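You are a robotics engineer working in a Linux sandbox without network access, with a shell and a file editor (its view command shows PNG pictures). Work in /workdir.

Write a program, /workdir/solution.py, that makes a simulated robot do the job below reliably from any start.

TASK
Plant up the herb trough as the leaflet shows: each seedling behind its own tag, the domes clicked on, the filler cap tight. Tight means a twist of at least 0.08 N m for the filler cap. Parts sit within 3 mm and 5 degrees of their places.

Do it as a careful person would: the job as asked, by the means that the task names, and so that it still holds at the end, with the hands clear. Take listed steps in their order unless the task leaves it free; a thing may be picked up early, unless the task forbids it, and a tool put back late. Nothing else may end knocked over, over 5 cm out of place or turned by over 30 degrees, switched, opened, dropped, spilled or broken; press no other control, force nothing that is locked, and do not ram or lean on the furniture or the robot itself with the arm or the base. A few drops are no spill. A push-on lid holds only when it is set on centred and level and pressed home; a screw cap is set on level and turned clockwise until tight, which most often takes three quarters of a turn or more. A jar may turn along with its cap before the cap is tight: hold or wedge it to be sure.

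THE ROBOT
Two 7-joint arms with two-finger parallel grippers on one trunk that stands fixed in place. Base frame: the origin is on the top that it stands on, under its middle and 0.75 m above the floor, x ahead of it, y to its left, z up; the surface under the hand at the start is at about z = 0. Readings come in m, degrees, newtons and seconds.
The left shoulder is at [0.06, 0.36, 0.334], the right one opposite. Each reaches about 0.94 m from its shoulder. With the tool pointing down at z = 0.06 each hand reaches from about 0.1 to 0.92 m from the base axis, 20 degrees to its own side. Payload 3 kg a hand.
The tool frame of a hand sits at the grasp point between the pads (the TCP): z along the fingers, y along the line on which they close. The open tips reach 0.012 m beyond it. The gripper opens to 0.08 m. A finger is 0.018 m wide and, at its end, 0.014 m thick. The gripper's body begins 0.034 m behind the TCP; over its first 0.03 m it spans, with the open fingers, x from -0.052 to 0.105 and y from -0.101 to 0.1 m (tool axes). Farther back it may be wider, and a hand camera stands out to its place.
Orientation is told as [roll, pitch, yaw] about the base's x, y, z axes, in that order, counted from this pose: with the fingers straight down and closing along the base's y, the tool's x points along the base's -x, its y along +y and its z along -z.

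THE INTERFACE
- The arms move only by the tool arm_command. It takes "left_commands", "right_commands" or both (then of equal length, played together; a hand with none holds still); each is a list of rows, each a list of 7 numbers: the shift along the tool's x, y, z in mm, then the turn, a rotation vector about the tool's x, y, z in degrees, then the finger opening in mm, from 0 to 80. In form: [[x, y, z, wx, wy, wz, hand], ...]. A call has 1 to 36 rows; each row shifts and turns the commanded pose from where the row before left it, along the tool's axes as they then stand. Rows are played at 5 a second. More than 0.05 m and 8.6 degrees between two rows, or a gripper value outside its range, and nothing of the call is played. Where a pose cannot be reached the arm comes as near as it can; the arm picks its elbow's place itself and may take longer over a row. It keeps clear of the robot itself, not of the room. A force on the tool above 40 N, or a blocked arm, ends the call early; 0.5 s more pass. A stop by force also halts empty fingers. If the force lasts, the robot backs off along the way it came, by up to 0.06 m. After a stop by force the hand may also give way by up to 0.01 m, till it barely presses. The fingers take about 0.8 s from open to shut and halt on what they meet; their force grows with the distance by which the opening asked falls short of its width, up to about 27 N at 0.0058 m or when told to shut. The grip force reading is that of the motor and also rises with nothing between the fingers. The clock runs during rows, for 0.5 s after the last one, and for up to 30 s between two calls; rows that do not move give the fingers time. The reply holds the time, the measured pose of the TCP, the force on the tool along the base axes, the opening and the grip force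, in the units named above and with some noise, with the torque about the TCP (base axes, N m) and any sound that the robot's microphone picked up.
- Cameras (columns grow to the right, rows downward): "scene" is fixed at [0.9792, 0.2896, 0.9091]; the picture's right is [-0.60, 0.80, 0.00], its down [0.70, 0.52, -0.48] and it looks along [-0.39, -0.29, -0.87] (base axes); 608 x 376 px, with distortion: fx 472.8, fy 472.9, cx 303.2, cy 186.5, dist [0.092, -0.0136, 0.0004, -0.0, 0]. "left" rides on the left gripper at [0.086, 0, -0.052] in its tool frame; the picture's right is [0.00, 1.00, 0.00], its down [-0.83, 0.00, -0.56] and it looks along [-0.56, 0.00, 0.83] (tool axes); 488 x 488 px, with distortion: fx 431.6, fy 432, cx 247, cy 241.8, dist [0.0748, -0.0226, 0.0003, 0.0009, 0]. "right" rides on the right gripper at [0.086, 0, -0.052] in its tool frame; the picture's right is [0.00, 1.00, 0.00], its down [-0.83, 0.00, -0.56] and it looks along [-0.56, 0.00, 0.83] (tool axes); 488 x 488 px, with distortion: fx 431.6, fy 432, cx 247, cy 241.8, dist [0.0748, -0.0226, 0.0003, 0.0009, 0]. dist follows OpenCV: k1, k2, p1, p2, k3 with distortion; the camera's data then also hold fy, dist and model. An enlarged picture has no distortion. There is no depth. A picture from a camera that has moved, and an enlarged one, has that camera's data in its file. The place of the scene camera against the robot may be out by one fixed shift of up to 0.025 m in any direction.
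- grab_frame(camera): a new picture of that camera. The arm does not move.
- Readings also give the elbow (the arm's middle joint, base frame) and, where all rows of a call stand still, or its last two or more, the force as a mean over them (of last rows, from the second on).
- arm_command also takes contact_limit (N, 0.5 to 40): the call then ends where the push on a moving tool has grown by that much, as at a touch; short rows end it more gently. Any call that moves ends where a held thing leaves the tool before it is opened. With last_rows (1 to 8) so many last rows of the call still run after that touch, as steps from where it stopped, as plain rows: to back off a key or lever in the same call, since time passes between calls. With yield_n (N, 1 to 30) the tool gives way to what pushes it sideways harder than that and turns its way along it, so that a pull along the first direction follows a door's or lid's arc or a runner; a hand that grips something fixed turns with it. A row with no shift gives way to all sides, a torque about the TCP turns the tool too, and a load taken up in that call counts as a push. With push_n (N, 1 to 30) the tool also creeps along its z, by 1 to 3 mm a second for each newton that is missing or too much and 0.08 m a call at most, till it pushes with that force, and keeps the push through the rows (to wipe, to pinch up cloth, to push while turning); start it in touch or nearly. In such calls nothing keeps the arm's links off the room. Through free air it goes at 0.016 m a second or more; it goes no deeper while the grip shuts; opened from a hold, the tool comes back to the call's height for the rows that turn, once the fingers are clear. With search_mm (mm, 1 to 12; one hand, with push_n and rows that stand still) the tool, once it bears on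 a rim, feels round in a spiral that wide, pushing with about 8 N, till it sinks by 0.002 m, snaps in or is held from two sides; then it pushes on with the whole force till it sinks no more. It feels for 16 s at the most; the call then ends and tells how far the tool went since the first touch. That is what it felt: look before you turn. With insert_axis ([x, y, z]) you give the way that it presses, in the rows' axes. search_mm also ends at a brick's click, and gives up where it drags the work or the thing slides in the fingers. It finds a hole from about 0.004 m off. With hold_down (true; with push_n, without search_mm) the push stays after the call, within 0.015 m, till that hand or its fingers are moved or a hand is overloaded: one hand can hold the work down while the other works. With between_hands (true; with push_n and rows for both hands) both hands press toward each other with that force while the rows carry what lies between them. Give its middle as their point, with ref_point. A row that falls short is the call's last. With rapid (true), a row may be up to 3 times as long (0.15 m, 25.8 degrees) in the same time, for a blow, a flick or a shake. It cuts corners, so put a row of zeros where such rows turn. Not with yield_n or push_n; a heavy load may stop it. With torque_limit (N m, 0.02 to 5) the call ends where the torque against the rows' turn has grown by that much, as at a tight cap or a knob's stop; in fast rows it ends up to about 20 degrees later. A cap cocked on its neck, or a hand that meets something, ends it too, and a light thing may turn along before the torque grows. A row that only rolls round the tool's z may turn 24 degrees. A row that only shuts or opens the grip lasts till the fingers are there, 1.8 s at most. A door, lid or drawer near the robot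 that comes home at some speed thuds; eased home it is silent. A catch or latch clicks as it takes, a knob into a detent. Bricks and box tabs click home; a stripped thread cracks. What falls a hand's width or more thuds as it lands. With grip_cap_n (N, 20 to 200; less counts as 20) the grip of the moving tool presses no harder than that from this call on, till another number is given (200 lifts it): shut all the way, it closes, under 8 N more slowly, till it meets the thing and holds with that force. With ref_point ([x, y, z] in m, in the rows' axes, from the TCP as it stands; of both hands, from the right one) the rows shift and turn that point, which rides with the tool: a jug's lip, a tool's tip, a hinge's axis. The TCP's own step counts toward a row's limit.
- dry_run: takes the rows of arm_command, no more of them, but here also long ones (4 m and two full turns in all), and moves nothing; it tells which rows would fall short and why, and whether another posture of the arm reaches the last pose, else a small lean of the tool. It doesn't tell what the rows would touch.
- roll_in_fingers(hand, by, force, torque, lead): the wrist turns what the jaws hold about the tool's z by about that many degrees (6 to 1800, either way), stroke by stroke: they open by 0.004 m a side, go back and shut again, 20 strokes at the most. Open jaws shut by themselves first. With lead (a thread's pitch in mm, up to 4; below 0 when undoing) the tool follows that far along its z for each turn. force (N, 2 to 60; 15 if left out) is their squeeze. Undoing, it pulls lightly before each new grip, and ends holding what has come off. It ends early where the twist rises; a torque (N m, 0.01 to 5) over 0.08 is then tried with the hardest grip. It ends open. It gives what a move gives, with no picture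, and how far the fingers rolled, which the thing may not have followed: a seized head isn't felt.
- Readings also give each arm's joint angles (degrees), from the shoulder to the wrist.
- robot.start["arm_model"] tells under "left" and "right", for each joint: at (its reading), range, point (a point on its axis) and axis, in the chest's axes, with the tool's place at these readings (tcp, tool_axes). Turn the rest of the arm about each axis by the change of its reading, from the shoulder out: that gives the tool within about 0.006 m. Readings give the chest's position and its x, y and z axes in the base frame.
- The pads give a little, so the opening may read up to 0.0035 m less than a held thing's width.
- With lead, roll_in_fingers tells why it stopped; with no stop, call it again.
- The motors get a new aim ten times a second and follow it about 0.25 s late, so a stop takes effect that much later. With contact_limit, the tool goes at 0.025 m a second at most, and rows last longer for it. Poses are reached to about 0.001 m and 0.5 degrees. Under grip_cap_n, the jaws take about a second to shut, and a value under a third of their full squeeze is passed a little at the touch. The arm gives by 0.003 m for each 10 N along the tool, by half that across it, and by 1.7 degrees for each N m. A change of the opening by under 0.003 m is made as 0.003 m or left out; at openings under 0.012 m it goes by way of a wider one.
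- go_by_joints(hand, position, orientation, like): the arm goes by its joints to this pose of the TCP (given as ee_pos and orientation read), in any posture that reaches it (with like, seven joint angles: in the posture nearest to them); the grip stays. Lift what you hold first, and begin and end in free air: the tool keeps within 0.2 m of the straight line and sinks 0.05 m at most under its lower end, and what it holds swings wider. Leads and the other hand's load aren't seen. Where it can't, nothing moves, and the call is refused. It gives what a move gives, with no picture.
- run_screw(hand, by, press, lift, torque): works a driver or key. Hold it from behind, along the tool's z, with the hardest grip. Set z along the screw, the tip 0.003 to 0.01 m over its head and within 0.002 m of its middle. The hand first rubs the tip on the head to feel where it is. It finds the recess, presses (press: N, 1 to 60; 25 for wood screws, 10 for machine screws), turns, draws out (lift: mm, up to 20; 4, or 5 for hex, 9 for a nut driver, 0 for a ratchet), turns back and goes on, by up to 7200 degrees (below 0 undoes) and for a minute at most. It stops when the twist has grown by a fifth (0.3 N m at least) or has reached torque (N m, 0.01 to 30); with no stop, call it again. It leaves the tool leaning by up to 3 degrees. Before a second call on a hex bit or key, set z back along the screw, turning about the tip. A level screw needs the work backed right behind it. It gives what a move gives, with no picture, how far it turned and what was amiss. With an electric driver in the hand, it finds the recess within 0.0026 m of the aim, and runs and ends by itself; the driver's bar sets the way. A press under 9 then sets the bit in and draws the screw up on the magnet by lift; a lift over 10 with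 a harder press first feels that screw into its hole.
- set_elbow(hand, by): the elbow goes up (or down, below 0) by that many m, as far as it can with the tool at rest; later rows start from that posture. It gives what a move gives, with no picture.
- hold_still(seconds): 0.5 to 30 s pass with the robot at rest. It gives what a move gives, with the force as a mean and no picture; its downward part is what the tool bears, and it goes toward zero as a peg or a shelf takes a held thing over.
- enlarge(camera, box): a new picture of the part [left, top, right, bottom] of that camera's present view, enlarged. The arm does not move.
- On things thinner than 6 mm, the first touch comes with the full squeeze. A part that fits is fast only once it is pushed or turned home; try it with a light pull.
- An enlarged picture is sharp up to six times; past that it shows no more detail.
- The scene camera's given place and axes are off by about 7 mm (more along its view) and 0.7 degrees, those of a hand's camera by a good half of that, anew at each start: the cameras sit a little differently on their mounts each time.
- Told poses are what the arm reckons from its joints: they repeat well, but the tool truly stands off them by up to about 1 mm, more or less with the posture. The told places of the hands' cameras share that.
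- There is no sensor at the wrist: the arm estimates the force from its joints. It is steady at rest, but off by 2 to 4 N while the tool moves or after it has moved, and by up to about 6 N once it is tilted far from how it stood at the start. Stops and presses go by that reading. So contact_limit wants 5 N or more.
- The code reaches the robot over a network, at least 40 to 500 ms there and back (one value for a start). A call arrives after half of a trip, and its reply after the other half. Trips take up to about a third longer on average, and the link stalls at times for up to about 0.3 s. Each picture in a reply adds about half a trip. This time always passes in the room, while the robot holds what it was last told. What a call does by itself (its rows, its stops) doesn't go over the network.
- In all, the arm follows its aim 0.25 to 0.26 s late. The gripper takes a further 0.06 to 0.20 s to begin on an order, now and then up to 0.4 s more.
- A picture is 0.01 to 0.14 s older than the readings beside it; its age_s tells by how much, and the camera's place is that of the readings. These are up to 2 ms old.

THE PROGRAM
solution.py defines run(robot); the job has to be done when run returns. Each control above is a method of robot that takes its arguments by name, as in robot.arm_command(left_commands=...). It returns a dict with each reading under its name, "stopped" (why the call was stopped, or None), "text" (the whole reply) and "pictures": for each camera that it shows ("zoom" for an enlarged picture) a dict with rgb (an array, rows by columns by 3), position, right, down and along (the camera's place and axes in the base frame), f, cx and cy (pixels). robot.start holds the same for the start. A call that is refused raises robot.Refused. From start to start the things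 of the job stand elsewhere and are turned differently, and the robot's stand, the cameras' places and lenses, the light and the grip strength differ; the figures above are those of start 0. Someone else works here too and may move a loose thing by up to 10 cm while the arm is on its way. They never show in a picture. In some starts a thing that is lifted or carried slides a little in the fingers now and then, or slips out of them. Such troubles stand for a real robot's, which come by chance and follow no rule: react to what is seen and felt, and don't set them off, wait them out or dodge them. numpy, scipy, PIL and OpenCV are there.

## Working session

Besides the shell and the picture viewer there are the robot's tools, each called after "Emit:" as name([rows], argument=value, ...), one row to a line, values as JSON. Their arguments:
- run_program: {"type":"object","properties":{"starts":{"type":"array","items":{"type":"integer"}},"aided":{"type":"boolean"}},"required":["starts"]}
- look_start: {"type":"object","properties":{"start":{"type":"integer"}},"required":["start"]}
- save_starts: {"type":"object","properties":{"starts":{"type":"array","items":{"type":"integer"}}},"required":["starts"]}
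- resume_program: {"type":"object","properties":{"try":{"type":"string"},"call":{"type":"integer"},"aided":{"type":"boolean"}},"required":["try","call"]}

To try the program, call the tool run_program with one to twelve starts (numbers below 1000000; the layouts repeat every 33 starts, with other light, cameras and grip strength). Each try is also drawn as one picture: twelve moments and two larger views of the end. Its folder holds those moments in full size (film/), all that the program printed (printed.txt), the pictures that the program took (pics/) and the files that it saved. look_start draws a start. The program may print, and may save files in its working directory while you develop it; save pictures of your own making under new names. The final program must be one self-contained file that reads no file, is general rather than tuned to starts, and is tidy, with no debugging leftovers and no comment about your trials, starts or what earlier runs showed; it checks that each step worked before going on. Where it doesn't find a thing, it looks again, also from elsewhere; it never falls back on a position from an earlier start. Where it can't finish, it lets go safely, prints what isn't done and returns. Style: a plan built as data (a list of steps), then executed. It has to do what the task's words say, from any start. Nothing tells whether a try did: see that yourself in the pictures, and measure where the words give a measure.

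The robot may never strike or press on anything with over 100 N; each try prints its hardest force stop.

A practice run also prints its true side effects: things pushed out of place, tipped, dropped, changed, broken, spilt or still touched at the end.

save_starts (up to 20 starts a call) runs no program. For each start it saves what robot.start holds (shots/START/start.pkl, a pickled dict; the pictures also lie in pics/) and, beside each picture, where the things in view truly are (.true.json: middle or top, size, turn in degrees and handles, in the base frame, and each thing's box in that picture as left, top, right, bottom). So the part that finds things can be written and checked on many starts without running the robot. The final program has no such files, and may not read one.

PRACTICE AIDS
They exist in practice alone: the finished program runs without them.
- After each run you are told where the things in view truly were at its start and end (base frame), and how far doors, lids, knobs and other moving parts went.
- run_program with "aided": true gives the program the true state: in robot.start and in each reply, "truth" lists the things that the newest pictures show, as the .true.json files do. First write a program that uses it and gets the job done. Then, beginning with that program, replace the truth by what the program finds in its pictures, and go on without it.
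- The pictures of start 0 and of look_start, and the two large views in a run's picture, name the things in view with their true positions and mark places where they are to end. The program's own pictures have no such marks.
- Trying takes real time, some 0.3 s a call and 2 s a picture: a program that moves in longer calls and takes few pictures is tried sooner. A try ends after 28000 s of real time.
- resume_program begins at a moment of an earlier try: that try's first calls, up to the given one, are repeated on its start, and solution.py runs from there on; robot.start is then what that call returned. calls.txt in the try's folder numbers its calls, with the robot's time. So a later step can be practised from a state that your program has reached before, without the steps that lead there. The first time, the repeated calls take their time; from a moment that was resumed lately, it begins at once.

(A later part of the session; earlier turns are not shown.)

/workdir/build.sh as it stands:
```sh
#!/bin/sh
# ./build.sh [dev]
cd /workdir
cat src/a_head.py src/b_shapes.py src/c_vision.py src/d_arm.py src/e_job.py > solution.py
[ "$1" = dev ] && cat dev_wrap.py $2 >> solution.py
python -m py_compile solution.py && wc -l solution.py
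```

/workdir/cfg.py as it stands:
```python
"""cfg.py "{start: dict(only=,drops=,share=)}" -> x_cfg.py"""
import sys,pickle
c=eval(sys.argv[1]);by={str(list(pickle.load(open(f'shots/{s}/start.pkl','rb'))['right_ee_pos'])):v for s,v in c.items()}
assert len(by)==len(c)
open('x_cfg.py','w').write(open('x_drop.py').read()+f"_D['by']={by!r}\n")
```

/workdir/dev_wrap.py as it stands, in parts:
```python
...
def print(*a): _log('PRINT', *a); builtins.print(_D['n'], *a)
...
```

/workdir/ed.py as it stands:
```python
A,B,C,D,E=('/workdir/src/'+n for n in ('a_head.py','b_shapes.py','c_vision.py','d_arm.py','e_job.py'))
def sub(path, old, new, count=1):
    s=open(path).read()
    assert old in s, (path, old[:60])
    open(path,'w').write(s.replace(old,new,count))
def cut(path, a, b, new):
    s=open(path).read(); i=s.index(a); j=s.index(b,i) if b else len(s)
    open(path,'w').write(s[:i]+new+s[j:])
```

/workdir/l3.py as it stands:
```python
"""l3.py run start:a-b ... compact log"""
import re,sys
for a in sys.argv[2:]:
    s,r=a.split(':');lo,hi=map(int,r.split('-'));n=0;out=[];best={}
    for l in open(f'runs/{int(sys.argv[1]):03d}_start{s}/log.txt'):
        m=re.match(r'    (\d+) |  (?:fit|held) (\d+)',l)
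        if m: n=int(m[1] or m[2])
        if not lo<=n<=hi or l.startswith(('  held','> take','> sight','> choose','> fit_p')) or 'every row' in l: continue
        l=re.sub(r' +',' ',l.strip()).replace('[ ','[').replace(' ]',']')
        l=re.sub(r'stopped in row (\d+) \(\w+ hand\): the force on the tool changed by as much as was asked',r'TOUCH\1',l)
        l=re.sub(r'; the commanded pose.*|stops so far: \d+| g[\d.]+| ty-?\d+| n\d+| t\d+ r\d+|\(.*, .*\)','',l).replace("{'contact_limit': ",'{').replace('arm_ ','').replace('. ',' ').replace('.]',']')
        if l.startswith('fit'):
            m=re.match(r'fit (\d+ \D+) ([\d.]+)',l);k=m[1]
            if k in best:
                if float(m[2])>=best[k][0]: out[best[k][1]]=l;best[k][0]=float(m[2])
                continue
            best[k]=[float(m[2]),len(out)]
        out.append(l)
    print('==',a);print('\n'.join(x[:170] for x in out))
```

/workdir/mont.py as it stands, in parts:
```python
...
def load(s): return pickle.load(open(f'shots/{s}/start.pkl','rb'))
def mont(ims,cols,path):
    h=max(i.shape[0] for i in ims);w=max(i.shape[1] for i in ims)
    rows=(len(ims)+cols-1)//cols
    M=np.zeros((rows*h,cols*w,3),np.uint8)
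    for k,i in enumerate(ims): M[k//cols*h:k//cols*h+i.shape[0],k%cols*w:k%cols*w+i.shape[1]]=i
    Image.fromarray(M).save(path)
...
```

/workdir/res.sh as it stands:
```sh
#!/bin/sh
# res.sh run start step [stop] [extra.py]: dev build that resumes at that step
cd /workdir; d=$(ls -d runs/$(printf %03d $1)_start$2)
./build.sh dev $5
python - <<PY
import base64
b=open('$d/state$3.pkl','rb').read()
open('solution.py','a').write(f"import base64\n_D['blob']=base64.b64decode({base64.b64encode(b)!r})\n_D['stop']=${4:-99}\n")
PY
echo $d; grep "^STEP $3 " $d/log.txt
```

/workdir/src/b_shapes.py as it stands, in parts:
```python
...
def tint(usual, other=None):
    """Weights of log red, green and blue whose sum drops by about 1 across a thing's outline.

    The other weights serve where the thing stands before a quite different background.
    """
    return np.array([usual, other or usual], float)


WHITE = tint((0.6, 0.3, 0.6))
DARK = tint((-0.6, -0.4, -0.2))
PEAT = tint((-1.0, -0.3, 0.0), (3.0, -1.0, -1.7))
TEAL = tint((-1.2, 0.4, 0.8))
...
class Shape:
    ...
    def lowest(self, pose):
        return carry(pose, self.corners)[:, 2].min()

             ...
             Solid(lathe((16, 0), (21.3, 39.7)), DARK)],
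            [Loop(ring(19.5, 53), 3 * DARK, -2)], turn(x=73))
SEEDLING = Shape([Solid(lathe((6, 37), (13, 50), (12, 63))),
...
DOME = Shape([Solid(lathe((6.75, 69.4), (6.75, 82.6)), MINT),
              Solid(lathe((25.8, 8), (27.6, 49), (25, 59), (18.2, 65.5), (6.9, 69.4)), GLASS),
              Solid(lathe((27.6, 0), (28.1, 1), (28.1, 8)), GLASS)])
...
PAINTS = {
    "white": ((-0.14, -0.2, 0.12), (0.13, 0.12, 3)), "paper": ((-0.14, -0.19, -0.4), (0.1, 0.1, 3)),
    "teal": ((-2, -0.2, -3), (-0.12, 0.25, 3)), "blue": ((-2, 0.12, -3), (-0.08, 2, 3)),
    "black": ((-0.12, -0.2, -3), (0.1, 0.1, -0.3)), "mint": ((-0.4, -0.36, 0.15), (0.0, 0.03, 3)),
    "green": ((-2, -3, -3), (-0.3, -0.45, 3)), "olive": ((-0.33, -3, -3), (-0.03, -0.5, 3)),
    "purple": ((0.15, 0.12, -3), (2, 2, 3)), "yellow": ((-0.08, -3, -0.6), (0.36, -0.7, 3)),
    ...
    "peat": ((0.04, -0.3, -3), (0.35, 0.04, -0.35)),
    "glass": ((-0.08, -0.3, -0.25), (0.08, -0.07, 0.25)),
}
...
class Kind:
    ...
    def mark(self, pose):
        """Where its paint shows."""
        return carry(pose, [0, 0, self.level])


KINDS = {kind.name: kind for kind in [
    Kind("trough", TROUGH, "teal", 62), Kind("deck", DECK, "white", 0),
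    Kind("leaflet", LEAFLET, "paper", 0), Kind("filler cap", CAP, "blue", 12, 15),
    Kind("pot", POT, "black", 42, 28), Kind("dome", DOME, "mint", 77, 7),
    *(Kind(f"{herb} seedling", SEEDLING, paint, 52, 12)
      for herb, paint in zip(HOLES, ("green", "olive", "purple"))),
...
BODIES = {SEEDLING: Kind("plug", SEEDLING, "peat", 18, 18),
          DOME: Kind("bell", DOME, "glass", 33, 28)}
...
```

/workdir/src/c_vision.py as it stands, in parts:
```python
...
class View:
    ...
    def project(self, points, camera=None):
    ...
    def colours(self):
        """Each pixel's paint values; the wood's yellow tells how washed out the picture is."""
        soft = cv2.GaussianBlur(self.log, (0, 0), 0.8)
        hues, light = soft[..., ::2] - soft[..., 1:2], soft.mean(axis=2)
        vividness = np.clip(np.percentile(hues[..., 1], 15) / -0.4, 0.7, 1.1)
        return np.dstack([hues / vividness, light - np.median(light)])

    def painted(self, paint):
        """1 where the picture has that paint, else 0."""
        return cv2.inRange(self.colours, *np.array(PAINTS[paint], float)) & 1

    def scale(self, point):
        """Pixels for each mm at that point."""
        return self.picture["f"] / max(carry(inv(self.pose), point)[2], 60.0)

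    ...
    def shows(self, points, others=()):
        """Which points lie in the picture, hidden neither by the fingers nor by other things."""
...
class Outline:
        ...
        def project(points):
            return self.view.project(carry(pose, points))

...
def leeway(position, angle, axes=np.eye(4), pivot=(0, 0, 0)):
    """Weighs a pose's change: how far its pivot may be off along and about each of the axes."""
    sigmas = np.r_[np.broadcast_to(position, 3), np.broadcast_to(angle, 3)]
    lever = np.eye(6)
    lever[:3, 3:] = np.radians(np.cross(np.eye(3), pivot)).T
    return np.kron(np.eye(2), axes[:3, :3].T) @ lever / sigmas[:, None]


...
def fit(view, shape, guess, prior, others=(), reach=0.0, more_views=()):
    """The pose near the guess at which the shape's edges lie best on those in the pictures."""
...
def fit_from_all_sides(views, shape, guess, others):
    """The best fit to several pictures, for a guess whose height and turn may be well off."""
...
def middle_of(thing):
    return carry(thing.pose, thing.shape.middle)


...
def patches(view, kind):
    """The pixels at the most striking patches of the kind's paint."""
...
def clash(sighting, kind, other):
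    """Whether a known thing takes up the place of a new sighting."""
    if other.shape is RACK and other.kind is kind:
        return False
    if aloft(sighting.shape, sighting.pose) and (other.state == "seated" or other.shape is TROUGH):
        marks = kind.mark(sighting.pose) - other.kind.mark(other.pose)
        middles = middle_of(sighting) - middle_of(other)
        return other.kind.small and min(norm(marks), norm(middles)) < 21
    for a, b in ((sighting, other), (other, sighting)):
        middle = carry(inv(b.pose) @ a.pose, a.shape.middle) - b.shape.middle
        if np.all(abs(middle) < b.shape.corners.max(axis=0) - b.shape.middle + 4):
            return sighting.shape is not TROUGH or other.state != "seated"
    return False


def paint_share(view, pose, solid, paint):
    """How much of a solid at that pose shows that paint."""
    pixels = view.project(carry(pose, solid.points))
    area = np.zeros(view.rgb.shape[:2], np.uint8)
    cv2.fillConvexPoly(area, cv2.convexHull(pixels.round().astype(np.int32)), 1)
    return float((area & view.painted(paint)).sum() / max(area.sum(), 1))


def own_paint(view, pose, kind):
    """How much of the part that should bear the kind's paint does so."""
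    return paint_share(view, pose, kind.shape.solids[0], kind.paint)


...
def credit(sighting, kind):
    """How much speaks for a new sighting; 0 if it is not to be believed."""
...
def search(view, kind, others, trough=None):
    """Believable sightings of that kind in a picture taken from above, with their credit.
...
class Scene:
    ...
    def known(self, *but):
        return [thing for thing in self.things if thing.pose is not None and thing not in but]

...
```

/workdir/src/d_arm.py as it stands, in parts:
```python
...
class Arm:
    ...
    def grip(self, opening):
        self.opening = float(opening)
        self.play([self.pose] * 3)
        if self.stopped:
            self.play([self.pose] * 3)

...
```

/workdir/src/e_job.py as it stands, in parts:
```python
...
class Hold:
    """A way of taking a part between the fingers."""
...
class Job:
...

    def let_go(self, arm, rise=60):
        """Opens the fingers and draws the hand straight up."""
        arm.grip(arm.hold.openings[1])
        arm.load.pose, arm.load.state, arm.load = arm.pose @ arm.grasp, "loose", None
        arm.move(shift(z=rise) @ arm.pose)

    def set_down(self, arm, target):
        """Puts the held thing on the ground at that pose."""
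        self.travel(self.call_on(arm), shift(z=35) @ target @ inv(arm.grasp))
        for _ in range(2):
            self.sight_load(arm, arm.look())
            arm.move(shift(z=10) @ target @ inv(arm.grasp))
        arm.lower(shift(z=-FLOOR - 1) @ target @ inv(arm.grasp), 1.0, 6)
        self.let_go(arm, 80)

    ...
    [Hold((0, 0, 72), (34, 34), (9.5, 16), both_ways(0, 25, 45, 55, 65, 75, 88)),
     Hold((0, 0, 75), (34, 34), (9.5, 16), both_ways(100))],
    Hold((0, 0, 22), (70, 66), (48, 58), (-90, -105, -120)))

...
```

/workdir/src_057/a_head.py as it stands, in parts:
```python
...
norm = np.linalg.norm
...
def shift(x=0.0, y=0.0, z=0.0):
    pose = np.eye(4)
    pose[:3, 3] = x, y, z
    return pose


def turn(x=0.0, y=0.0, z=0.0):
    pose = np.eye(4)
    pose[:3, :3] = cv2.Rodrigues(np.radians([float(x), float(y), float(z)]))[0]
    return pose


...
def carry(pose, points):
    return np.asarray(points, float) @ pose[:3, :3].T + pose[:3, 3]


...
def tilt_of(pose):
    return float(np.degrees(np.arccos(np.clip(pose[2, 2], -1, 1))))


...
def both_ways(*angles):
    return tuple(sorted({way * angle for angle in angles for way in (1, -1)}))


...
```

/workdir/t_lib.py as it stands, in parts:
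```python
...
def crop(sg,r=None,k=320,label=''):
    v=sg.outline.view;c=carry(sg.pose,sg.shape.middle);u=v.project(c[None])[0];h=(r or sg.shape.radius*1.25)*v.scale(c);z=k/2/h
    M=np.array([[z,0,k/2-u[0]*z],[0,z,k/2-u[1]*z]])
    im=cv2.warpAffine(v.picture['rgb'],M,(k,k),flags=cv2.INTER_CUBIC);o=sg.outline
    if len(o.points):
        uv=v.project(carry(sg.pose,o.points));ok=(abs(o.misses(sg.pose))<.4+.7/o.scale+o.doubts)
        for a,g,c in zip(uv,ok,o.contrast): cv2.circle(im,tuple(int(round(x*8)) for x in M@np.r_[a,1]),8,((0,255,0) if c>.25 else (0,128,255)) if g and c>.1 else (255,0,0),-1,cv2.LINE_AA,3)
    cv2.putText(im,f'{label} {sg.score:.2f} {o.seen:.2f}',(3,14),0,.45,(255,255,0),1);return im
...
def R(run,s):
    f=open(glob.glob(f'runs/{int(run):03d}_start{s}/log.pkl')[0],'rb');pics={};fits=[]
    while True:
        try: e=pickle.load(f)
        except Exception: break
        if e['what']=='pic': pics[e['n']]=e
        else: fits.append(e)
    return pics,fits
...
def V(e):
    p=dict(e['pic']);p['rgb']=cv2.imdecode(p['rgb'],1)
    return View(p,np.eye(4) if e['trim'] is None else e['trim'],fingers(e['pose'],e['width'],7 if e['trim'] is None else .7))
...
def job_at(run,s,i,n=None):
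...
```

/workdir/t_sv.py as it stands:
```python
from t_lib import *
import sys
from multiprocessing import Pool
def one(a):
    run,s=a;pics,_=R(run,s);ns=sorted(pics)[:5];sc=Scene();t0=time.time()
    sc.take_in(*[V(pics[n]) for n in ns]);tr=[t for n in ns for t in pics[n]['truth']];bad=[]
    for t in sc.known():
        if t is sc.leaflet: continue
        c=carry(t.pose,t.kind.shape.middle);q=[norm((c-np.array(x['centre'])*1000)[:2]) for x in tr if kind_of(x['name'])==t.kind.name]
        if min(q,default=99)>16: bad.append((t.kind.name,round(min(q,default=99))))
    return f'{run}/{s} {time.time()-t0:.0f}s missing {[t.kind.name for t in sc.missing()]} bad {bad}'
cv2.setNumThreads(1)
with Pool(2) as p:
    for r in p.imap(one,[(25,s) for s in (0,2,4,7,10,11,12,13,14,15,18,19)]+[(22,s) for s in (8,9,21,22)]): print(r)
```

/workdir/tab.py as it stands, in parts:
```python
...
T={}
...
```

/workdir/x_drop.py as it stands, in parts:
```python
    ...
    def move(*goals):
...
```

```bash
cd /workdir && grep -n "PRINT\|STEP" runs/063_start16/log.txt | head -30; python l3.py 63 16:398-470 | grep -v "go_b" | cut -c1-160 | head -80
```

```text
26:STEP 0 deck call 13 t28 r83
124:STEP 2 pot call 47 t142 r177
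213:STEP 3 pot call 82 t238 r255
271:STEP 4 pot call 105 t283 r301
325:STEP 11 dome call 127 t329 r346
360:PRINT DEV DROP 11 left z66
364:PRINT dome: dropped
428:STEP 12 dome call 176 t438 r446
460:PRINT DEV DROP 12 back z66
464:PRINT dome: dropped
531:STEP 13 dome call 228 t574 r566
813:PRINT DEV DROP 13 left z66
817:PRINT dome: dropped
1017:PRINT dome: the dome is not to be seen
1233:PRINT dome: the dome is not to be seen
1510:PRINT dome: the dome is not to be seen
1765:PRINT dome: the dome is not to be seen
1767:PRINT FAILED 13
1771:PRINT All done.
== 16:398-470
398 r 5 [511 187.5 97] [-19.4 41.2 166.5] F [-1.4 -0.9 0.4] w12.9 j8
PRINT DEV DROP 13 left z66
399 r 3 [511.1 187.5 97.1] [-19.4 41.2 166.5] F [-1.5 -0.8 0.7] w28.9 j8
400 r 5 [511.7 186.7 157.1] [-19.4 41.2 166.5] F [-0.9 -1.3 -1] w28.9 j10
401 r 3 [511.6 186.7 156.8] [-19.4 41.2 166.5] F [-1 -1.3 -0.9] w0.0 j10
PRINT dome: dropped
> recover
402 r 4 [511.6 186.5 207.2] [-19.4 41.2 166.5] F [-2.3 -1.4 -0.1] w0.0 j12
fit 403 dome 0.35 0.52 [570.7 202.2 139.4] y174.0 l[11.4 -42.7] d [0.4 0.6 -1.8] ERR [53.9 11.8 130] tt130
404 r 36 [408.1 -496.8 344.3] [0.5 -3.8 14.3] F [-0.1 -0.5 -0.3] w0.0 j-20
405 r 10 [399.1 -558.6 357.1] [0.4 0 -0.1] F [0.5 -0.8 0] w0.0 j-22
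406 l 25 [559.5 -15.5 249.6] [0.3 34 -36.4] F [-2.3 0.3 0.2] w80.2 j43
fit 407 deck 1.00 0.63 [525.7 10.5 61.1] y85.1 l[-0 0.1] d [-0.2 -1 0.1] ERR [-0.3 -0.5 1.1] tt0
SAVE c407
409 l 11 [611.1 188.6 244.4] [-0.2 34.5 -17.3] F [-1.6 0.8 1.6] w80.2 j-1
scene dome None
missing ['dome']
411 l 8 [500.9 222.5 324.8] [-0.1 14.1 -17.3] F [-0.5 0 0] w80.2 j-1
missing ['dome']
413 l 8 [610.7 188.7 409] [0 33.9 -17.2] F [-2 0.2 1] w80.2 j-1
scene dome [526.1 74 120.8] y-90.0 l[-8.3 -153]
415 l 11 [562.7 50.6 243.7] [-0.2 34.2 -31.7] F [-2.5 1.2 1.1] w80.2 j5
scene dome [521.3 61.4 109.4] y-65.0 l[28.1 -154]
> inspect dome
417 l 10 [552.9 1.7 229.7] [-0.1 45 -49] F [-1.2 1.2 2.9] w80.2 j7
419 l 27 [467.2 40.1 212.3] [-0.2 -0.1 25.9] F [-0.9 -1.8 1.5] w80.2 j1
421 l 33 [528 94.5 211.3] [-0.5 -0.1 -124] F [-2.2 0 -0.4] w80.2 j7
423 l 22 [492 72.2 324.9] [0 19.9 -49.3] F [0.3 -0.6 -1.6] w80.2 j6
fit 418 dome 0.57 0.45 [525.6 63.1 75.2] y177.4 l[66.7 -125.2] d [-1.3 -5.4 -1.9] ERR [-12.9 60.1 -62.3] tt0
425 l 21 [398.2 557.2 360.8] [0 0 0.3] F [-0.4 -3.5 -0.9] w80.2 j-29
426 r 20 [536.6 -120.8 407] [-0.4 34.3 26.4] F [-0.4 -1.4 0.5] w79.4 j10
428 r 12 [431.9 -325.1 409.3] [0 34.1 5.3] F [0.4 -0.1 1] w79.4 j-0
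430 r 10 [560.8 -457.7 408.5] [0.3 34.1 -11] F [-1.3 -0.5 1.8] w79.4 j-9
432 r 12 [400.9 -557.3 360] [-0.1 0.1 -0.1] F [0.3 -1.1 0.3] w79.4 j-18
434 l 20 [506.9 86.6 409.6] [0.4 34.1 -31.1] F [-2.5 0 0.4] w80.2 j28
437 l 11 [552.6 283 409.7] [0 34 -8.7] F [-1.6 -1.4 1.2] w80.2 j-10
scene dome [513.8 -0.4 133] y-41.4 l[94 -112.4]
439 l 15 [399.5 559 361.7] [0.2 0 0.1] F [0.5 -0.5 2.1] w80.2 j-28
440 r 25 [543.5 26.3 243.3] [-0.1 34.1 38.7] F [-0.7 -1 2.7] w79.4 j18
scene dome None
missing ['dome']
442 r 8 [455.5 -44.2 322.4] [0.1 14.7 38.4] F [0.5 0.2 -0.2] w79.4 j20
missing ['dome']
444 r 7 [489.5 -19.2 410] [-0.3 23.9 38.2] F [-1.5 -1.1 0.3] w79.4 j21
missing ['dome']
> inspect dome
446 r 9 [521.8 21.4 266.4] [-0.2 35.3 53.3] F [-0.6 -2.1 0.9] w79.4 j20
448 r 25 [523.1 -49.4 236.7] [-0.3 0 128.2] F [-0.8 -1 0.5] w79.4 j33
451 r 33 [455.5 1.4 236.3] [-0.5 -0.1 -21.6] F [0.3 0.3 0.8] w79.4 j4
453 r 22 [483.3 -31.7 350.4] [-0.1 19.8 53] F [-0.5 0 -0.4] w79.4 j6
fit 447 dome 0.51 0.28 [494.4 -34.4 55.9] y173.8 l[-148.9 -18.6] d [-0.3 0.4 -0.6] ERR [-24.2 -5 -84.9] tt0
455 r 12 [536.6 -120.3 408.4] [0.1 34 26.8] F [0 0 -0.3] w79.4 j-5
457 r 12 [431.4 -324.8 408.6] [0.1 34.2 5.1] F [0.1 -2.6 1.5] w79.4 j-13
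459 r 10 [562 -457.1 408.4] [0 34 -10.9] F [-0.1 -0.3 0.6] w79.4 j-23
461 r 12 [399.6 -558.2 359.6] [0.5 0 -0.1] F [0.4 -1.4 -0.6] w79.4 j-29
463 l 20 [506.8 86.7 408.5] [-0.3 34.3 -31.5] F [-0.2 2.4 1.3] w80.2 j28
466 l 11 [552.7 283.7 409] [0 33.7 -8.8] F [-0.9 -0.5 0.5] w80.2 j-10
missing ['dome']
468 l 15 [399.9 558.4 359.6] [0 0.4 0.1] F [-2.3 -0.7 0.1] w80.2 j-28
470 r 13 [309.5 -429.8 407.9] [-0.4 34.1 -15.9] F [1.1 -2 1.1] w79.4 j4
```

```bash
cd /workdir && python - <<'EOF'
from ed import *
sub(B, "DARK = tint((-0.6, -0.4, -0.2))\n", "DARK = tint((-0.6, -0.4, -0.2), (-1.5, 0.0, 1.5))\nHOLLOW = tint((-1.8, -1.2, -0.6))\n")
sub(B, "3 * DARK", "HOLLOW")
EOF
cat > t_t.py <<'EOF'
from t_lib import *
pics,fits=R(63,16)
ims=[]
for n in (403,410,412,414,435,438):
    v=V(pics[n]); t=[t for t in pics[n]['truth'] if 'dome' in t['name'] and t['tilt']>20][0]
    print(n,t['centre'],t['tilt'],t['yaw'])
    c=np.array(t['centre'])*1000;u=v.project(c[None])[0];h=90*v.scale(c);z=200/h
    M=np.array([[z,0,200-u[0]*z],[0,z,200-u[1]*z]])
    ims.append(cv2.warpAffine(v.picture['rgb'],M,(400,400),flags=cv2.INTER_CUBIC))
mont(ims,3,'v/a.png')
EOF
python t_t.py; (python t_sv.py > sv.txt 2>&1 &)
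```

```text
403 [0.489, 0.183, 0.039] 130 -27.0
410 [0.489, 0.183, 0.039] 130 -27.0
412 [0.489, 0.183, 0.039] 130 -27.0
414 [0.489, 0.183, 0.039] 130 -27.0
435 [0.489, 0.183, 0.039] 130 -27.0
438 [0.489, 0.183, 0.039] 130 -27.0
```

View /workdir/v/a.png

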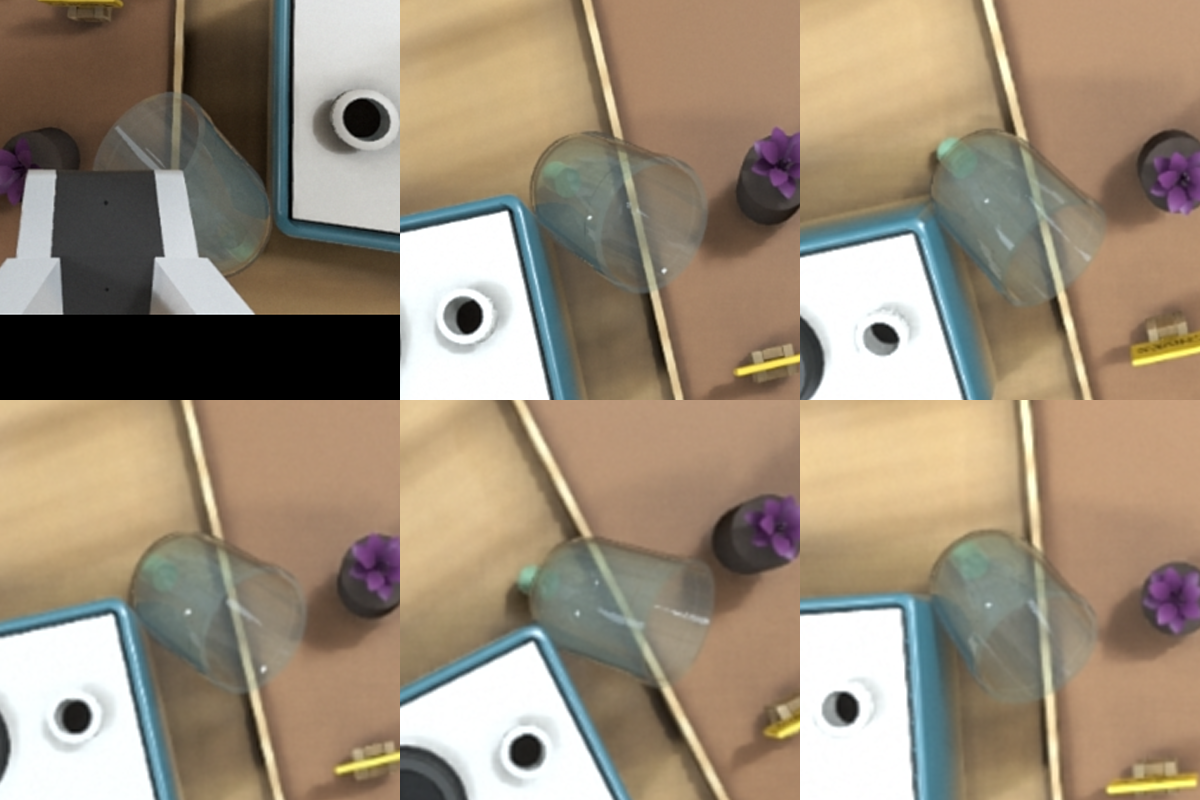

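```bash
cd /workdir && cat > t_t.py <<'EOF'
from t_lib import *
pics,fits=R(63,16)
job=job_at(63,16,'c407');sc=job.scene
th=[t for t in sc.things if t.kind.name=='dome' and t.state=='loose'][0]
K=KINDS['dome'];others=sc.known(th)
vs=[V(pics[n]) for n in (410,412,414,435,438)]
g=shift(489,183,39)@turn(x=130)@shift(*-DOME.middle)
sg=fit_from_all_sides(vs,DOME,g,others);print(sg.score,middle_of(sg),tilt_of(sg.pose),DOME.lowest(sg.pose));ims=[]
for v in vs:
    s=fit(v,DOME,sg.pose,leeway(2,2),others);u=v.project(middle_of(s)[None])[0]
    print(round(s.score,2),s.outline.seen,'credit',credit(s,K),'paint',own_paint(v,s.pose,K),paint_share(v,s.pose,DOME.solids[1],'glass'),v.colours[int(u[1])+6,int(u[0])-8],
      [round(norm(p-u)) for p in patches(v,K)],[round(norm(p-u)) for p in patches(v,BODIES[DOME])])
    ims.append(crop(s,k=300))
mont(ims,5,'v/a.png')
EOF
python t_t.py
```

```text
0.7880581453426363 [488.24 182.67  40.03] 131.34110799745758 7.687661775721665
0.78 0.9719626168224299 credit 0.0 paint 0.0 0.2363134103465595 [-0.09 -0.1  -0.11] [180, 91, 68, 152, 221, 263, 151, 193, 297, 171] [15]
0.8 1.0 credit 0.0 paint 0.060109289617486336 0.33135765882570845 [-0.12 -0.07 -0.1 ] [131, 250, 179, 285, 77, 58, 118, 206, 166, 117] [32]
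0.79 0.9615384615384616 credit 0.0 paint 0.0 0.22945205479452055 [-0.09 -0.09 -0.13] [171, 214, 198, 105, 245, 173, 143, 165, 59, 159] [254, 16, 215]
0.77 0.9428571428571428 credit 0.0 paint 0.0 0.2688106796116505 [-0.11 -0.05  0.04] [99, 288, 157, 204, 302, 211, 284, 198, 170, 136] [189, 236, 18]
0.84 1.0 credit 0.0 paint 0.0 0.20921658986175115 [-0.1  -0.09 -0.15] [141, 236, 111, 191, 192, 202, 181, 172, 214, 216] [214, 185, 13]
```

```bash
cd /workdir && cat > t_t.py <<'EOF'
from t_lib import *
import re
rows=[]
RG={'old':PAINTS['glass'],'a':((-0.16,-0.3,-0.3),(0.08,-0.03,0.25)),'b':((-0.2,-0.3,-0.3),(0.06,-0.02,0.25))}
for k,r in RG.items(): PAINTS[k]=r
for d in sorted(glob.glob('runs/05[36]_*'))+['runs/063_start16']:
    run,s=map(int,re.match(r'runs/(\d+)_start(\d+)',d).groups())
    pics,_=R(run,s);ns=sorted(pics);ths=[t for t in pics[ns[6]]['things'] if t[0]=='dome' and t[2] is not None];px=[];sh=[];bg=[]
    for n in ns[:5]:
        v=V(pics[n]);bg.append([v.painted(k).mean() for k in RG])
        for t in ths:
            if not v.shows(carry(t[2],DOME.corners)).all(): continue
            area=np.zeros((488,488),np.uint8);cv2.fillConvexPoly(area,cv2.convexHull(v.project(carry(t[2],DOME.solids[1].points)).round().astype(np.int32)),1)
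            px.append(v.colours[area>0]);sh.append([paint_share(v,t[2],DOME.solids[1],k) for k in RG])
    if px: print(run,s,np.percentile(np.vstack(px),[20,80],axis=0).T.ravel(),np.min(sh,axis=0),np.mean(bg,axis=0))
EOF
python t_t.py; cat sv.txt
```

```text
53 66 [ 0.02  0.17 -0.23 -0.15 -0.2   0.03] [0.09 0.1  0.05] [0.02 0.03 0.02]
53 70 [ 0.04  0.2  -0.27 -0.17 -0.27 -0.02] [0.05 0.06 0.05] [0.02 0.03 0.02]
53 71 [-0.01  0.16 -0.24 -0.14 -0.21  0.05] [0.08 0.11 0.06] [0.03 0.04 0.03]
53 75 [ 0.01  0.17 -0.26 -0.17 -0.24  0.02] [0.12 0.15 0.07] [0.02 0.03 0.03]
53 77 [-0.01  0.14 -0.23 -0.13 -0.23  0.02] [0.13 0.15 0.08] [0.02 0.04 0.03]
53 80 [ 0.05  0.2  -0.26 -0.16 -0.2   0.05] [0.05 0.05 0.05] [0.02 0.03 0.02]
53 81 [ 0.02  0.18 -0.25 -0.15 -0.22  0.04] [0.05 0.07 0.06] [0.03 0.03 0.02]
53 84 [ 0.03  0.18 -0.26 -0.15 -0.22  0.01] [0.05 0.06 0.05] [0.02 0.02 0.02]
53 85 [-0.05  0.11 -0.23 -0.12 -0.18  0.05] [0.5  0.53 0.36] [0.02 0.03 0.03]
53 88 [ 0.04  0.19 -0.25 -0.15 -0.18  0.05] [0.04 0.05 0.04] [0.02 0.03 0.03]
53 94 [ 0.01  0.14 -0.26 -0.18 -0.23 -0.01] [0.09 0.14 0.1 ] [0.03 0.04 0.04]
53 95 [ 0.03  0.19 -0.28 -0.18 -0.24 -0.  ] [0.06 0.08 0.05] [0.03 0.04 0.03]
56 67 [ 0.13  0.23 -0.27 -0.21 -0.3  -0.04] [0.03 0.04 0.04] [0.01 0.01 0.01]
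56 68 [ 0.07  0.19 -0.28 -0.2  -0.25 -0.02] [0.09 0.11 0.08] [0.02 0.03 0.02]
56 69 [ 0.09  0.22 -0.28 -0.19 -0.23  0.01] [0.07 0.08 0.05] [0.01 0.02 0.02]
56 72 [ 0.08  0.2  -0.27 -0.19 -0.29 -0.  ] [0.06 0.08 0.06] [0.02 0.03 0.02]
56 73 [ 0.06  0.18 -0.26 -0.18 -0.28 -0.03] [0.17 0.21 0.1 ] [0.02 0.03 0.02]
56 74 [ 0.07  0.2  -0.26 -0.17 -0.28 -0.01] [0.09 0.13 0.09] [0.02 0.03 0.03]
56 76 [ 0.08  0.21 -0.25 -0.17 -0.24  0.02] [0.05 0.08 0.05] [0.01 0.03 0.02]
56 78 [ 0.03  0.17 -0.27 -0.17 -0.25 -0.01] [0.4  0.43 0.28] [0.02 0.03 0.03]
56 79 [ 0.09  0.2  -0.27 -0.19 -0.22  0.03] [0.04 0.04 0.03] [0.02 0.03 0.03]
56 87 [ 0.04  0.16 -0.27 -0.18 -0.25 -0.01] [0.2  0.24 0.14] [0.02 0.03 0.03]
56 96 [-0.    0.14 -0.24 -0.14 -0.23 -0.  ] [0.47 0.51 0.41] [0.02 0.03 0.03]
56 97 [ 0.06  0.23 -0.28 -0.18 -0.23  0.01] [0.04 0.05 0.04] [0.02 0.03 0.02]
63 16 [ 0.01  0.17 -0.24 -0.13 -0.23 -0.01] [0.41 0.44 0.35] [0.01 0.02 0.02]
```

```bash
cd /workdir && sed -i "s/^RG=.*/RG={'old':PAINTS['glass'],'a':((-0.16,-0.3,-0.3),(0.13,-0.03,0.2)),'b':((-0.16,-0.29,-0.33),(0.18,-0.03,0.15))}/" t_t.py && python t_t.py; cat sv.txt
```

```text
53 66 [ 0.02  0.17 -0.23 -0.15 -0.2   0.03] [0.09 0.37 0.6 ] [0.02 0.03 0.04]
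53 70 [ 0.04  0.2  -0.27 -0.17 -0.27 -0.02] [0.05 0.29 0.5 ] [0.02 0.03 0.04]
53 71 [-0.01  0.16 -0.24 -0.14 -0.21  0.05] [0.08 0.48 0.62] [0.03 0.04 0.04]
53 75 [ 0.01  0.17 -0.26 -0.17 -0.24  0.02] [0.12 0.48 0.63] [0.02 0.03 0.04]
53 77 [-0.01  0.14 -0.23 -0.13 -0.23  0.02] [0.13 0.51 0.62] [0.02 0.04 0.04]
53 80 [ 0.05  0.2  -0.26 -0.16 -0.2   0.05] [0.05 0.1  0.52] [0.02 0.03 0.04]
53 81 [ 0.02  0.18 -0.25 -0.15 -0.22  0.04] [0.05 0.33 0.55] [0.03 0.04 0.04]
53 84 [ 0.03  0.18 -0.26 -0.15 -0.22  0.01] [0.05 0.29 0.55] [0.02 0.03 0.03]
53 85 [-0.05  0.11 -0.23 -0.12 -0.18  0.05] [0.5  0.68 0.77] [0.02 0.03 0.03]
53 88 [ 0.04  0.19 -0.25 -0.15 -0.18  0.05] [0.04 0.09 0.53] [0.02 0.04 0.04]
53 94 [ 0.01  0.14 -0.26 -0.18 -0.23 -0.01] [0.09 0.48 0.69] [0.03 0.04 0.04]
53 95 [ 0.03  0.19 -0.28 -0.18 -0.24 -0.  ] [0.06 0.33 0.51] [0.03 0.04 0.04]
56 67 [ 0.13  0.23 -0.27 -0.21 -0.3  -0.04] [0.03 0.1  0.5 ] [0.01 0.02 0.03]
56 68 [ 0.07  0.19 -0.28 -0.2  -0.25 -0.02] [0.09 0.43 0.63] [0.02 0.03 0.04]
56 69 [ 0.09  0.22 -0.28 -0.19 -0.23  0.01] [0.07 0.31 0.55] [0.01 0.03 0.03]
56 72 [ 0.08  0.2  -0.27 -0.19 -0.29 -0.  ] [0.06 0.4  0.54] [0.02 0.04 0.04]
56 73 [ 0.06  0.18 -0.26 -0.18 -0.28 -0.03] [0.17 0.51 0.66] [0.02 0.03 0.03]
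56 74 [ 0.07  0.2  -0.26 -0.17 -0.28 -0.01] [0.09 0.46 0.59] [0.02 0.03 0.03]
56 76 [ 0.08  0.21 -0.25 -0.17 -0.24  0.02] [0.05 0.24 0.55] [0.01 0.03 0.04]
56 78 [ 0.03  0.17 -0.27 -0.17 -0.25 -0.01] [0.4  0.59 0.64] [0.02 0.03 0.03]
56 79 [ 0.09  0.2  -0.27 -0.19 -0.22  0.03] [0.04 0.17 0.54] [0.02 0.03 0.04]
56 87 [ 0.04  0.16 -0.27 -0.18 -0.25 -0.01] [0.2  0.56 0.67] [0.02 0.03 0.03]
56 96 [-0.    0.14 -0.24 -0.14 -0.23 -0.  ] [0.47 0.64 0.75] [0.02 0.03 0.03]
56 97 [ 0.06  0.23 -0.28 -0.18 -0.23  0.01] [0.04 0.14 0.46] [0.02 0.04 0.04]
63 16 [ 0.01  0.17 -0.24 -0.13 -0.23 -0.01] [0.41 0.56 0.68] [0.01 0.02 0.03]
```

```bash
cd /workdir && sleep 60; cat sv.txt; python - <<'EOF'
from ed import *
sub(B, '"glass": ((-0.08, -0.3, -0.25), (0.08, -0.07, 0.25))', '"glass": ((-0.16, -0.29, -0.33), (0.18, -0.03, 0.17))')
EOF
cat > t_t.py <<'EOF'
from t_lib import *
pics,fits=R(63,16)
job=job_at(63,16,'c407');sc=job.scene
th=[t for t in sc.things if t.kind.name=='dome' and t.state=='loose'][0]
K=KINDS['dome'];others=sc.known(th)
for n in (410,412,414,435,438):
    r=search(V(pics[n]),K,others,sc.trough.pose)
    print(n,[(round(c,2),middle_of(s).round().tolist(),round(tilt_of(s.pose)),any(clash(s,K,o) for o in others)) for c,_,s in sorted(r,key=lambda e:-e[0])][:9])
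EOF
python t_t.py;  python t_sv.py
```

```text
410 []
412 []
414 [(np.float64(1.35), [507.0, 75.0, 84.0], 153, False), (np.float64(0.95), [491.0, 185.0, 48.0], 141, False), (np.float64(0.94), [502.0, 196.0, 47.0], 147, False)]
435 [(np.float64(1.41), [496.0, -15.0, 99.0], 146, False), (np.float64(1.08), [488.0, 180.0, 51.0], 134, False)]
438 [(np.float64(1.03), [491.0, 186.0, 42.0], 143, False), (np.float64(0.97), [503.0, 194.0, 45.0], 147, False)]
25/0 18s missing ['dome'] bad []
25/2 21s missing ['pot'] bad []
25/4 22s missing [] bad []
25/7 16s missing [] bad []
25/10 18s missing ['pot'] bad []
25/11 20s missing ['pot'] bad []
25/12 21s missing [] bad []
25/13 18s missing [] bad []
25/14 20s missing ['pot'] bad []
25/15 19s missing [] bad []
25/18 17s missing [] bad []
25/19 20s missing [] bad []
22/8 22s missing [] bad []
22/9 20s missing [] bad []
22/21 20s missing [] bad []
22/22 18s missing [] bad []
```

```bash
cd /workdir && cat sv.txt | grep -v "missing \[\] bad \[\]"; python - <<'EOF'
from ed import *
sub(C, '''        middles = middle_of(sighting) - middle_of(other)
''', '''        middles = middle_of(sighting) - middle_of(other)
        if other.kind is kind:  # its twin's paint may have been seen, at a wrong depth
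            line = kind.mark(other.pose) - sighting.outline.view.eye
            marks = np.cross(marks, line / norm(line))
''')
EOF
python t_t.py; ./res.sh 63 16 c407 13; sed -n '407p' runs/063_start16/calls.txt
```

```text
25/0 22s missing ['dome'] bad []
25/2 27s missing ['pot'] bad []
25/10 25s missing ['pot'] bad []
25/11 23s missing ['pot'] bad []
25/14 21s missing ['pot'] bad []
410 []
412 []
414 [(np.float64(1.35), [507.0, 75.0, 84.0], 153, False), (np.float64(0.95), [491.0, 185.0, 48.0], 141, False), (np.float64(0.94), [502.0, 196.0, 47.0], 147, False)]
435 [(np.float64(1.41), [496.0, -15.0, 99.0], 146, False), (np.float64(1.08), [488.0, 180.0, 51.0], 134, False)]
438 [(np.float64(1.03), [491.0, 186.0, 42.0], 143, False), (np.float64(0.97), [503.0, 194.0, 45.0], 147, False)]
2075 solution.py
runs/063_start16
407 1390.6 s grab_frame
```

Emit:
resume_program(try="063_start16", call=407, aided=true)

```text
start 16: the program ran to its end; ended at 2110 s after 183 calls; force stops 0; side effects: none; picture: runs/065_start16/film.png
truly, at the start (base frame, m): herb trough middle [0.525, 0.012, 0.031], turned 85.0 degrees; pot deck middle [0.464, -0.424, 0.025], turned -159.0 degrees; wick pot middle [0.631, -0.28, 0.032], turned 89.0 degrees; basil seedling middle [0.508, 0.329, 0.036], turned 86.0 degrees; basil tag middle [0.594, 0.409, 0.025], turned 86.0 degrees; wick pot middle [0.541, -0.279, 0.032], turned 89.0 degrees; chive seedling middle [0.514, 0.414, 0.038], turned 86.0 degrees; chive tag middle [0.582, 0.239, 0.025], turned 86.0 degrees; wick pot middle [0.656, -0.066, 0.027], turned 76.0 degrees; red kale seedling middle [0.502, 0.263, 0.035], turned -145.0 degrees; red kale tag middle [0.588, 0.324, 0.025], turned 86.0 degrees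; filler cap middle [0.542, -0.21, 0.013], turned 89.0 degrees; clear dome middle [0.408, 0.251, 0.047], turned 86.0 degrees; clear dome middle [0.413, 0.336, 0.047], turned 86.0 degrees; clear dome middle [0.419, 0.421, 0.047], turned 86.0 degrees; folded shorts middle [0.481, 0.713, 0.024], turned 94.0 degrees
truly, at the end (base frame, m): herb trough middle [0.525, 0.012, 0.031], turned 85.0 degrees; pot deck middle [0.526, 0.011, 0.067], turned 85.0 degrees; wick pot middle [0.522, 0.061, 0.048], turned 146.0 degrees; basil seedling middle [0.459, 0.361, 0.036], turned 150.0 degrees; basil tag middle [0.594, 0.409, 0.025], turned 86.0 degrees; wick pot middle [0.516, -0.009, 0.048], turned 115.0 degrees; chive seedling middle [0.514, 0.414, 0.038], turned 86.0 degrees; chive tag middle [0.582, 0.239, 0.025], turned 86.0 degrees; wick pot middle [0.51, -0.078, 0.048], turned -22.0 degrees; red kale seedling middle [0.398, 0.38, 0.035], turned -82.0 degrees; red kale tag middle [0.588, 0.324, 0.025], turned 86.0 degrees; filler cap middle [0.542, -0.21, 0.013], turned 89.0 degrees; clear dome middle [0.488, 0.183, 0.038], turned -26.0 degrees; clear dome middle [0.51, -0.078, 0.105], turned -5.0 degrees; clear dome middle [0.516, -0.009, 0.105], turned -105.0 degrees; folded shorts middle [0.481, 0.713, 0.024], turned 94.0 degrees
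507 dome: the dome is out of reach
520 dome: the dome is out of reach
533 dome: the dome is out of reach
546 dome: the dome is out of reach
560 dome: the dome is out of reach
574 dome: the dome is out of reach
587 dome: the dome is out of reach
588 ['dome']
```

```bash
cd /workdir && python - <<'EOF'
from ed import *
cut(C, '        marks = kind.mark(sighting.pose) - other.kind.mark(other.pose)', '    for a, b in ((sighting, other), (other, sighting)):', '''        gaps = np.array([kind.mark(sighting.pose) - other.kind.mark(other.pose),
                         middle_of(sighting) - middle_of(other)])
        if other.kind is kind:  # a twin may have been seen at a wrong depth
            line = middle_of(other) - sighting.outline.view.eye
            gaps = np.cross(gaps, line / norm(line))
        return other.kind.small and norm(gaps, axis=1).min() < 21
''')
sub(E, '''     Hold((0, 0, 75), (34, 34), (9.5, 16), both_ways(100))],
''', '''     Hold((0, 0, 75), (34, 34), (9.5, 16), both_ways(100)),
     *(Hold((0, 0, -4), (17, 17), (1, 9), both_ways(120, 135), aside=wall)
       for wall in both_ways(25))],
''')
cut(E, '    def let_go(', '    def set_down(', '''    def let_go(self, arm, rise=60):
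        """Opens the fingers, backs them out if one is inside the thing, and draws the hand up."""
        arm.grip(arm.hold.openings[1])
        arm.load.pose, arm.load.state, arm.load = arm.pose @ arm.grasp, "loose", None
        if arm.hold.aside:
            arm.move(arm.pose @ shift(z=-30))
        arm.move(shift(z=rise) @ arm.pose)

''')
EOF
python t_t.py; ls runs/065_start16 | grep statec | tr '\n' ' '; python t_why.py 65 16 $(ls runs/065_start16 | grep statec | sed 's/state//;s/.pkl//' | sort -k1.2n | tail -1) dome
```

```text
410 []
412 []
414 [(np.float64(1.35), [507.0, 75.0, 84.0], 153, False), (np.float64(0.95), [491.0, 185.0, 48.0], 141, False), (np.float64(0.94), [502.0, 196.0, 47.0], 147, False)]
435 [(np.float64(1.41), [496.0, -15.0, 99.0], 146, True), (np.float64(1.08), [488.0, 180.0, 51.0], 134, False)]
438 [(np.float64(1.03), [491.0, 186.0, 42.0], 143, False), (np.float64(0.97), [503.0, 194.0, 45.0], 147, False)]
statec407.pkl statec510.pkl statec523.pkl statec536.pkl statec549.pkl statec563.pkl statec577.pkl [487.71 182.65  38.72] 132.3845753728172 [195.89  -2.    -0.01] [[500.0, -380.0], [550.0, -350.0], [440.0, -300.0], [500.0, -320.0], [350.0, -240.0], [610.0, -300.0], [400.0, 250.0], [360.0, -160.0], [440.0, -240.0], [360.0, -100.0], [640.0, -230.0], [370.0, -20.0], [380.0, 60.0], [390.0, 140.0], [460.0, 260.0], [650.0, -120.0], [550.0, -290.0], [650.0, -60.0], [520.0, 280.0], [500.0, -260.0], [640.0, 0.0], [530.0, 340.0], [640.0, 60.0], [410.0, 310.0], [410.0, -130.0], [420.0, 20.0]]
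   right at22 lean-120 strain0.61 tilt15 low65 room-2.0 trough er143
   left at22 lean-120 strain0.29 tilt15 low65 room-2.0 trough er117
   right at22 lean-105 strain0.62 tilt29 low54 room-2.8 trough er112
   right at72 lean88 strain0.15 tilt44 low-32 room-22.6 trough er74
   right at72 lean-88 strain0.67 tilt44 low8 room-22.6 trough er74
   left at72 lean88 strain0.55 tilt44 low-32 room-22.6 trough er30
   right at75 lean100 strain0.17 tilt34 low-14 room-13.5 trough er70
   right at75 lean-100 strain0.61 tilt34 low15 room-13.5 trough er70
   left at75 lean-100 strain0.24 tilt34 low15 room-13.5 trough er32
   left at-4 lean-135 strain0.27 tilt3 low104 room30.0 basil seedling er187
   left at-4 lean-135 strain0.21 tilt8 low93 room30.0 basil seedling er190
   left at-4 lean-135 strain0.32 tilt8 low86 room27.1 basil seedling er182
   left at-4 lean135 strain0.40 tilt8 low86 room27.1 basil seedling er182
   right at-4 lean120 strain0.15 tilt12 low85 room26.6 deck er154
   left at-4 lean135 strain0.47 tilt3 low104 room30.0 basil seedling er187
```

```bash
cd /workdir && ./res.sh 63 16 c407 13
```

```text
2079 solution.py
runs/063_start16
```

Emit:
resume_program(try="063_start16", call=407, aided=true)

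```text
start 16: the program ran to its end; ended at 1701 s after 108 calls; force stops 0; side effects: none; picture: runs/066_start16/film.png
truly, at the start (base frame, m): herb trough middle [0.525, 0.012, 0.031], turned 85.0 degrees; pot deck middle [0.464, -0.424, 0.025], turned -159.0 degrees; wick pot middle [0.631, -0.28, 0.032], turned 89.0 degrees; basil seedling middle [0.508, 0.329, 0.036], turned 86.0 degrees; basil tag middle [0.594, 0.409, 0.025], turned 86.0 degrees; wick pot middle [0.541, -0.279, 0.032], turned 89.0 degrees; chive seedling middle [0.514, 0.414, 0.038], turned 86.0 degrees; chive tag middle [0.582, 0.239, 0.025], turned 86.0 degrees; wick pot middle [0.656, -0.066, 0.027], turned 76.0 degrees; red kale seedling middle [0.502, 0.263, 0.035], turned -145.0 degrees; red kale tag middle [0.588, 0.324, 0.025], turned 86.0 degrees; filler cap middle [0.542, -0.21, 0.013], turned 89.0 degrees; clear dome middle [0.408, 0.251, 0.047], turned 86.0 degrees; clear dome middle [0.413, 0.336, 0.047], turned 86.0 degrees; clear dome middle [0.419, 0.421, 0.047], turned 86.0 degrees; folded shorts middle [0.481, 0.713, 0.024], turned 94.0 degrees
truly, at the end (base frame, m): herb trough middle [0.525, 0.012, 0.031], turned 85.0 degrees; pot deck middle [0.526, 0.011, 0.067], turned 86.0 degrees; wick pot middle [0.521, 0.062, 0.048], turned 146.0 degrees; basil seedling middle [0.508, 0.33, 0.036], turned 86.0 degrees; basil tag middle [0.594, 0.409, 0.025], turned 86.0 degrees; wick pot middle [0.515, -0.009, 0.048], turned 115.0 degrees; chive seedling middle [0.514, 0.414, 0.038], turned 86.0 degrees; chive tag middle [0.582, 0.239, 0.025], turned 86.0 degrees; wick pot middle [0.51, -0.078, 0.048], turned -22.0 degrees; red kale seedling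 middle [0.502, 0.263, 0.035], turned -145.0 degrees; red kale tag middle [0.588, 0.324, 0.025], turned 86.0 degrees; filler cap middle [0.542, -0.21, 0.013], turned 89.0 degrees; clear dome middle [0.521, 0.062, 0.105], turned 49.0 degrees; clear dome middle [0.51, -0.078, 0.105], turned -4.0 degrees; clear dome middle [0.515, -0.009, 0.105], turned -105.0 degrees; folded shorts middle [0.481, 0.713, 0.024], turned 94.0 degrees
513 []
```

```bash
cd /workdir; python cfg.py "{1: dict(only=(0,8,9,10),drops={8:'front',9:'front',10:'left'}), 3: dict(only=(0,8,9,10),drops={8:'left',9:'front',10:'front'}), 8: dict(only=(0,2,3,4),drops={2:12,3:12,4:12},share=(0.35,0.9),seed=11), 12: dict(only=(0,2,3,4),drops={2:12,3:12,4:12},share=(0.35,0.9),seed=12), 17: dict(only=(0,2,3,4),drops={2:12,3:12,4:12},share=(0.35,0.9),seed=13), 24: dict(only=(0,2,3,4),drops={2:12,3:12,4:12},share=(0.35,0.9),seed=14), 20: dict(only=(0,2,3,4),drops={2:'right',3:'front',4:'left'},seed=3), 27: dict(only=(0,2,3,4),drops={2:'front',3:'left',4:'right'},seed=4)}"; ./build.sh dev x_cfg.py
```

```text
2139 solution.py
```

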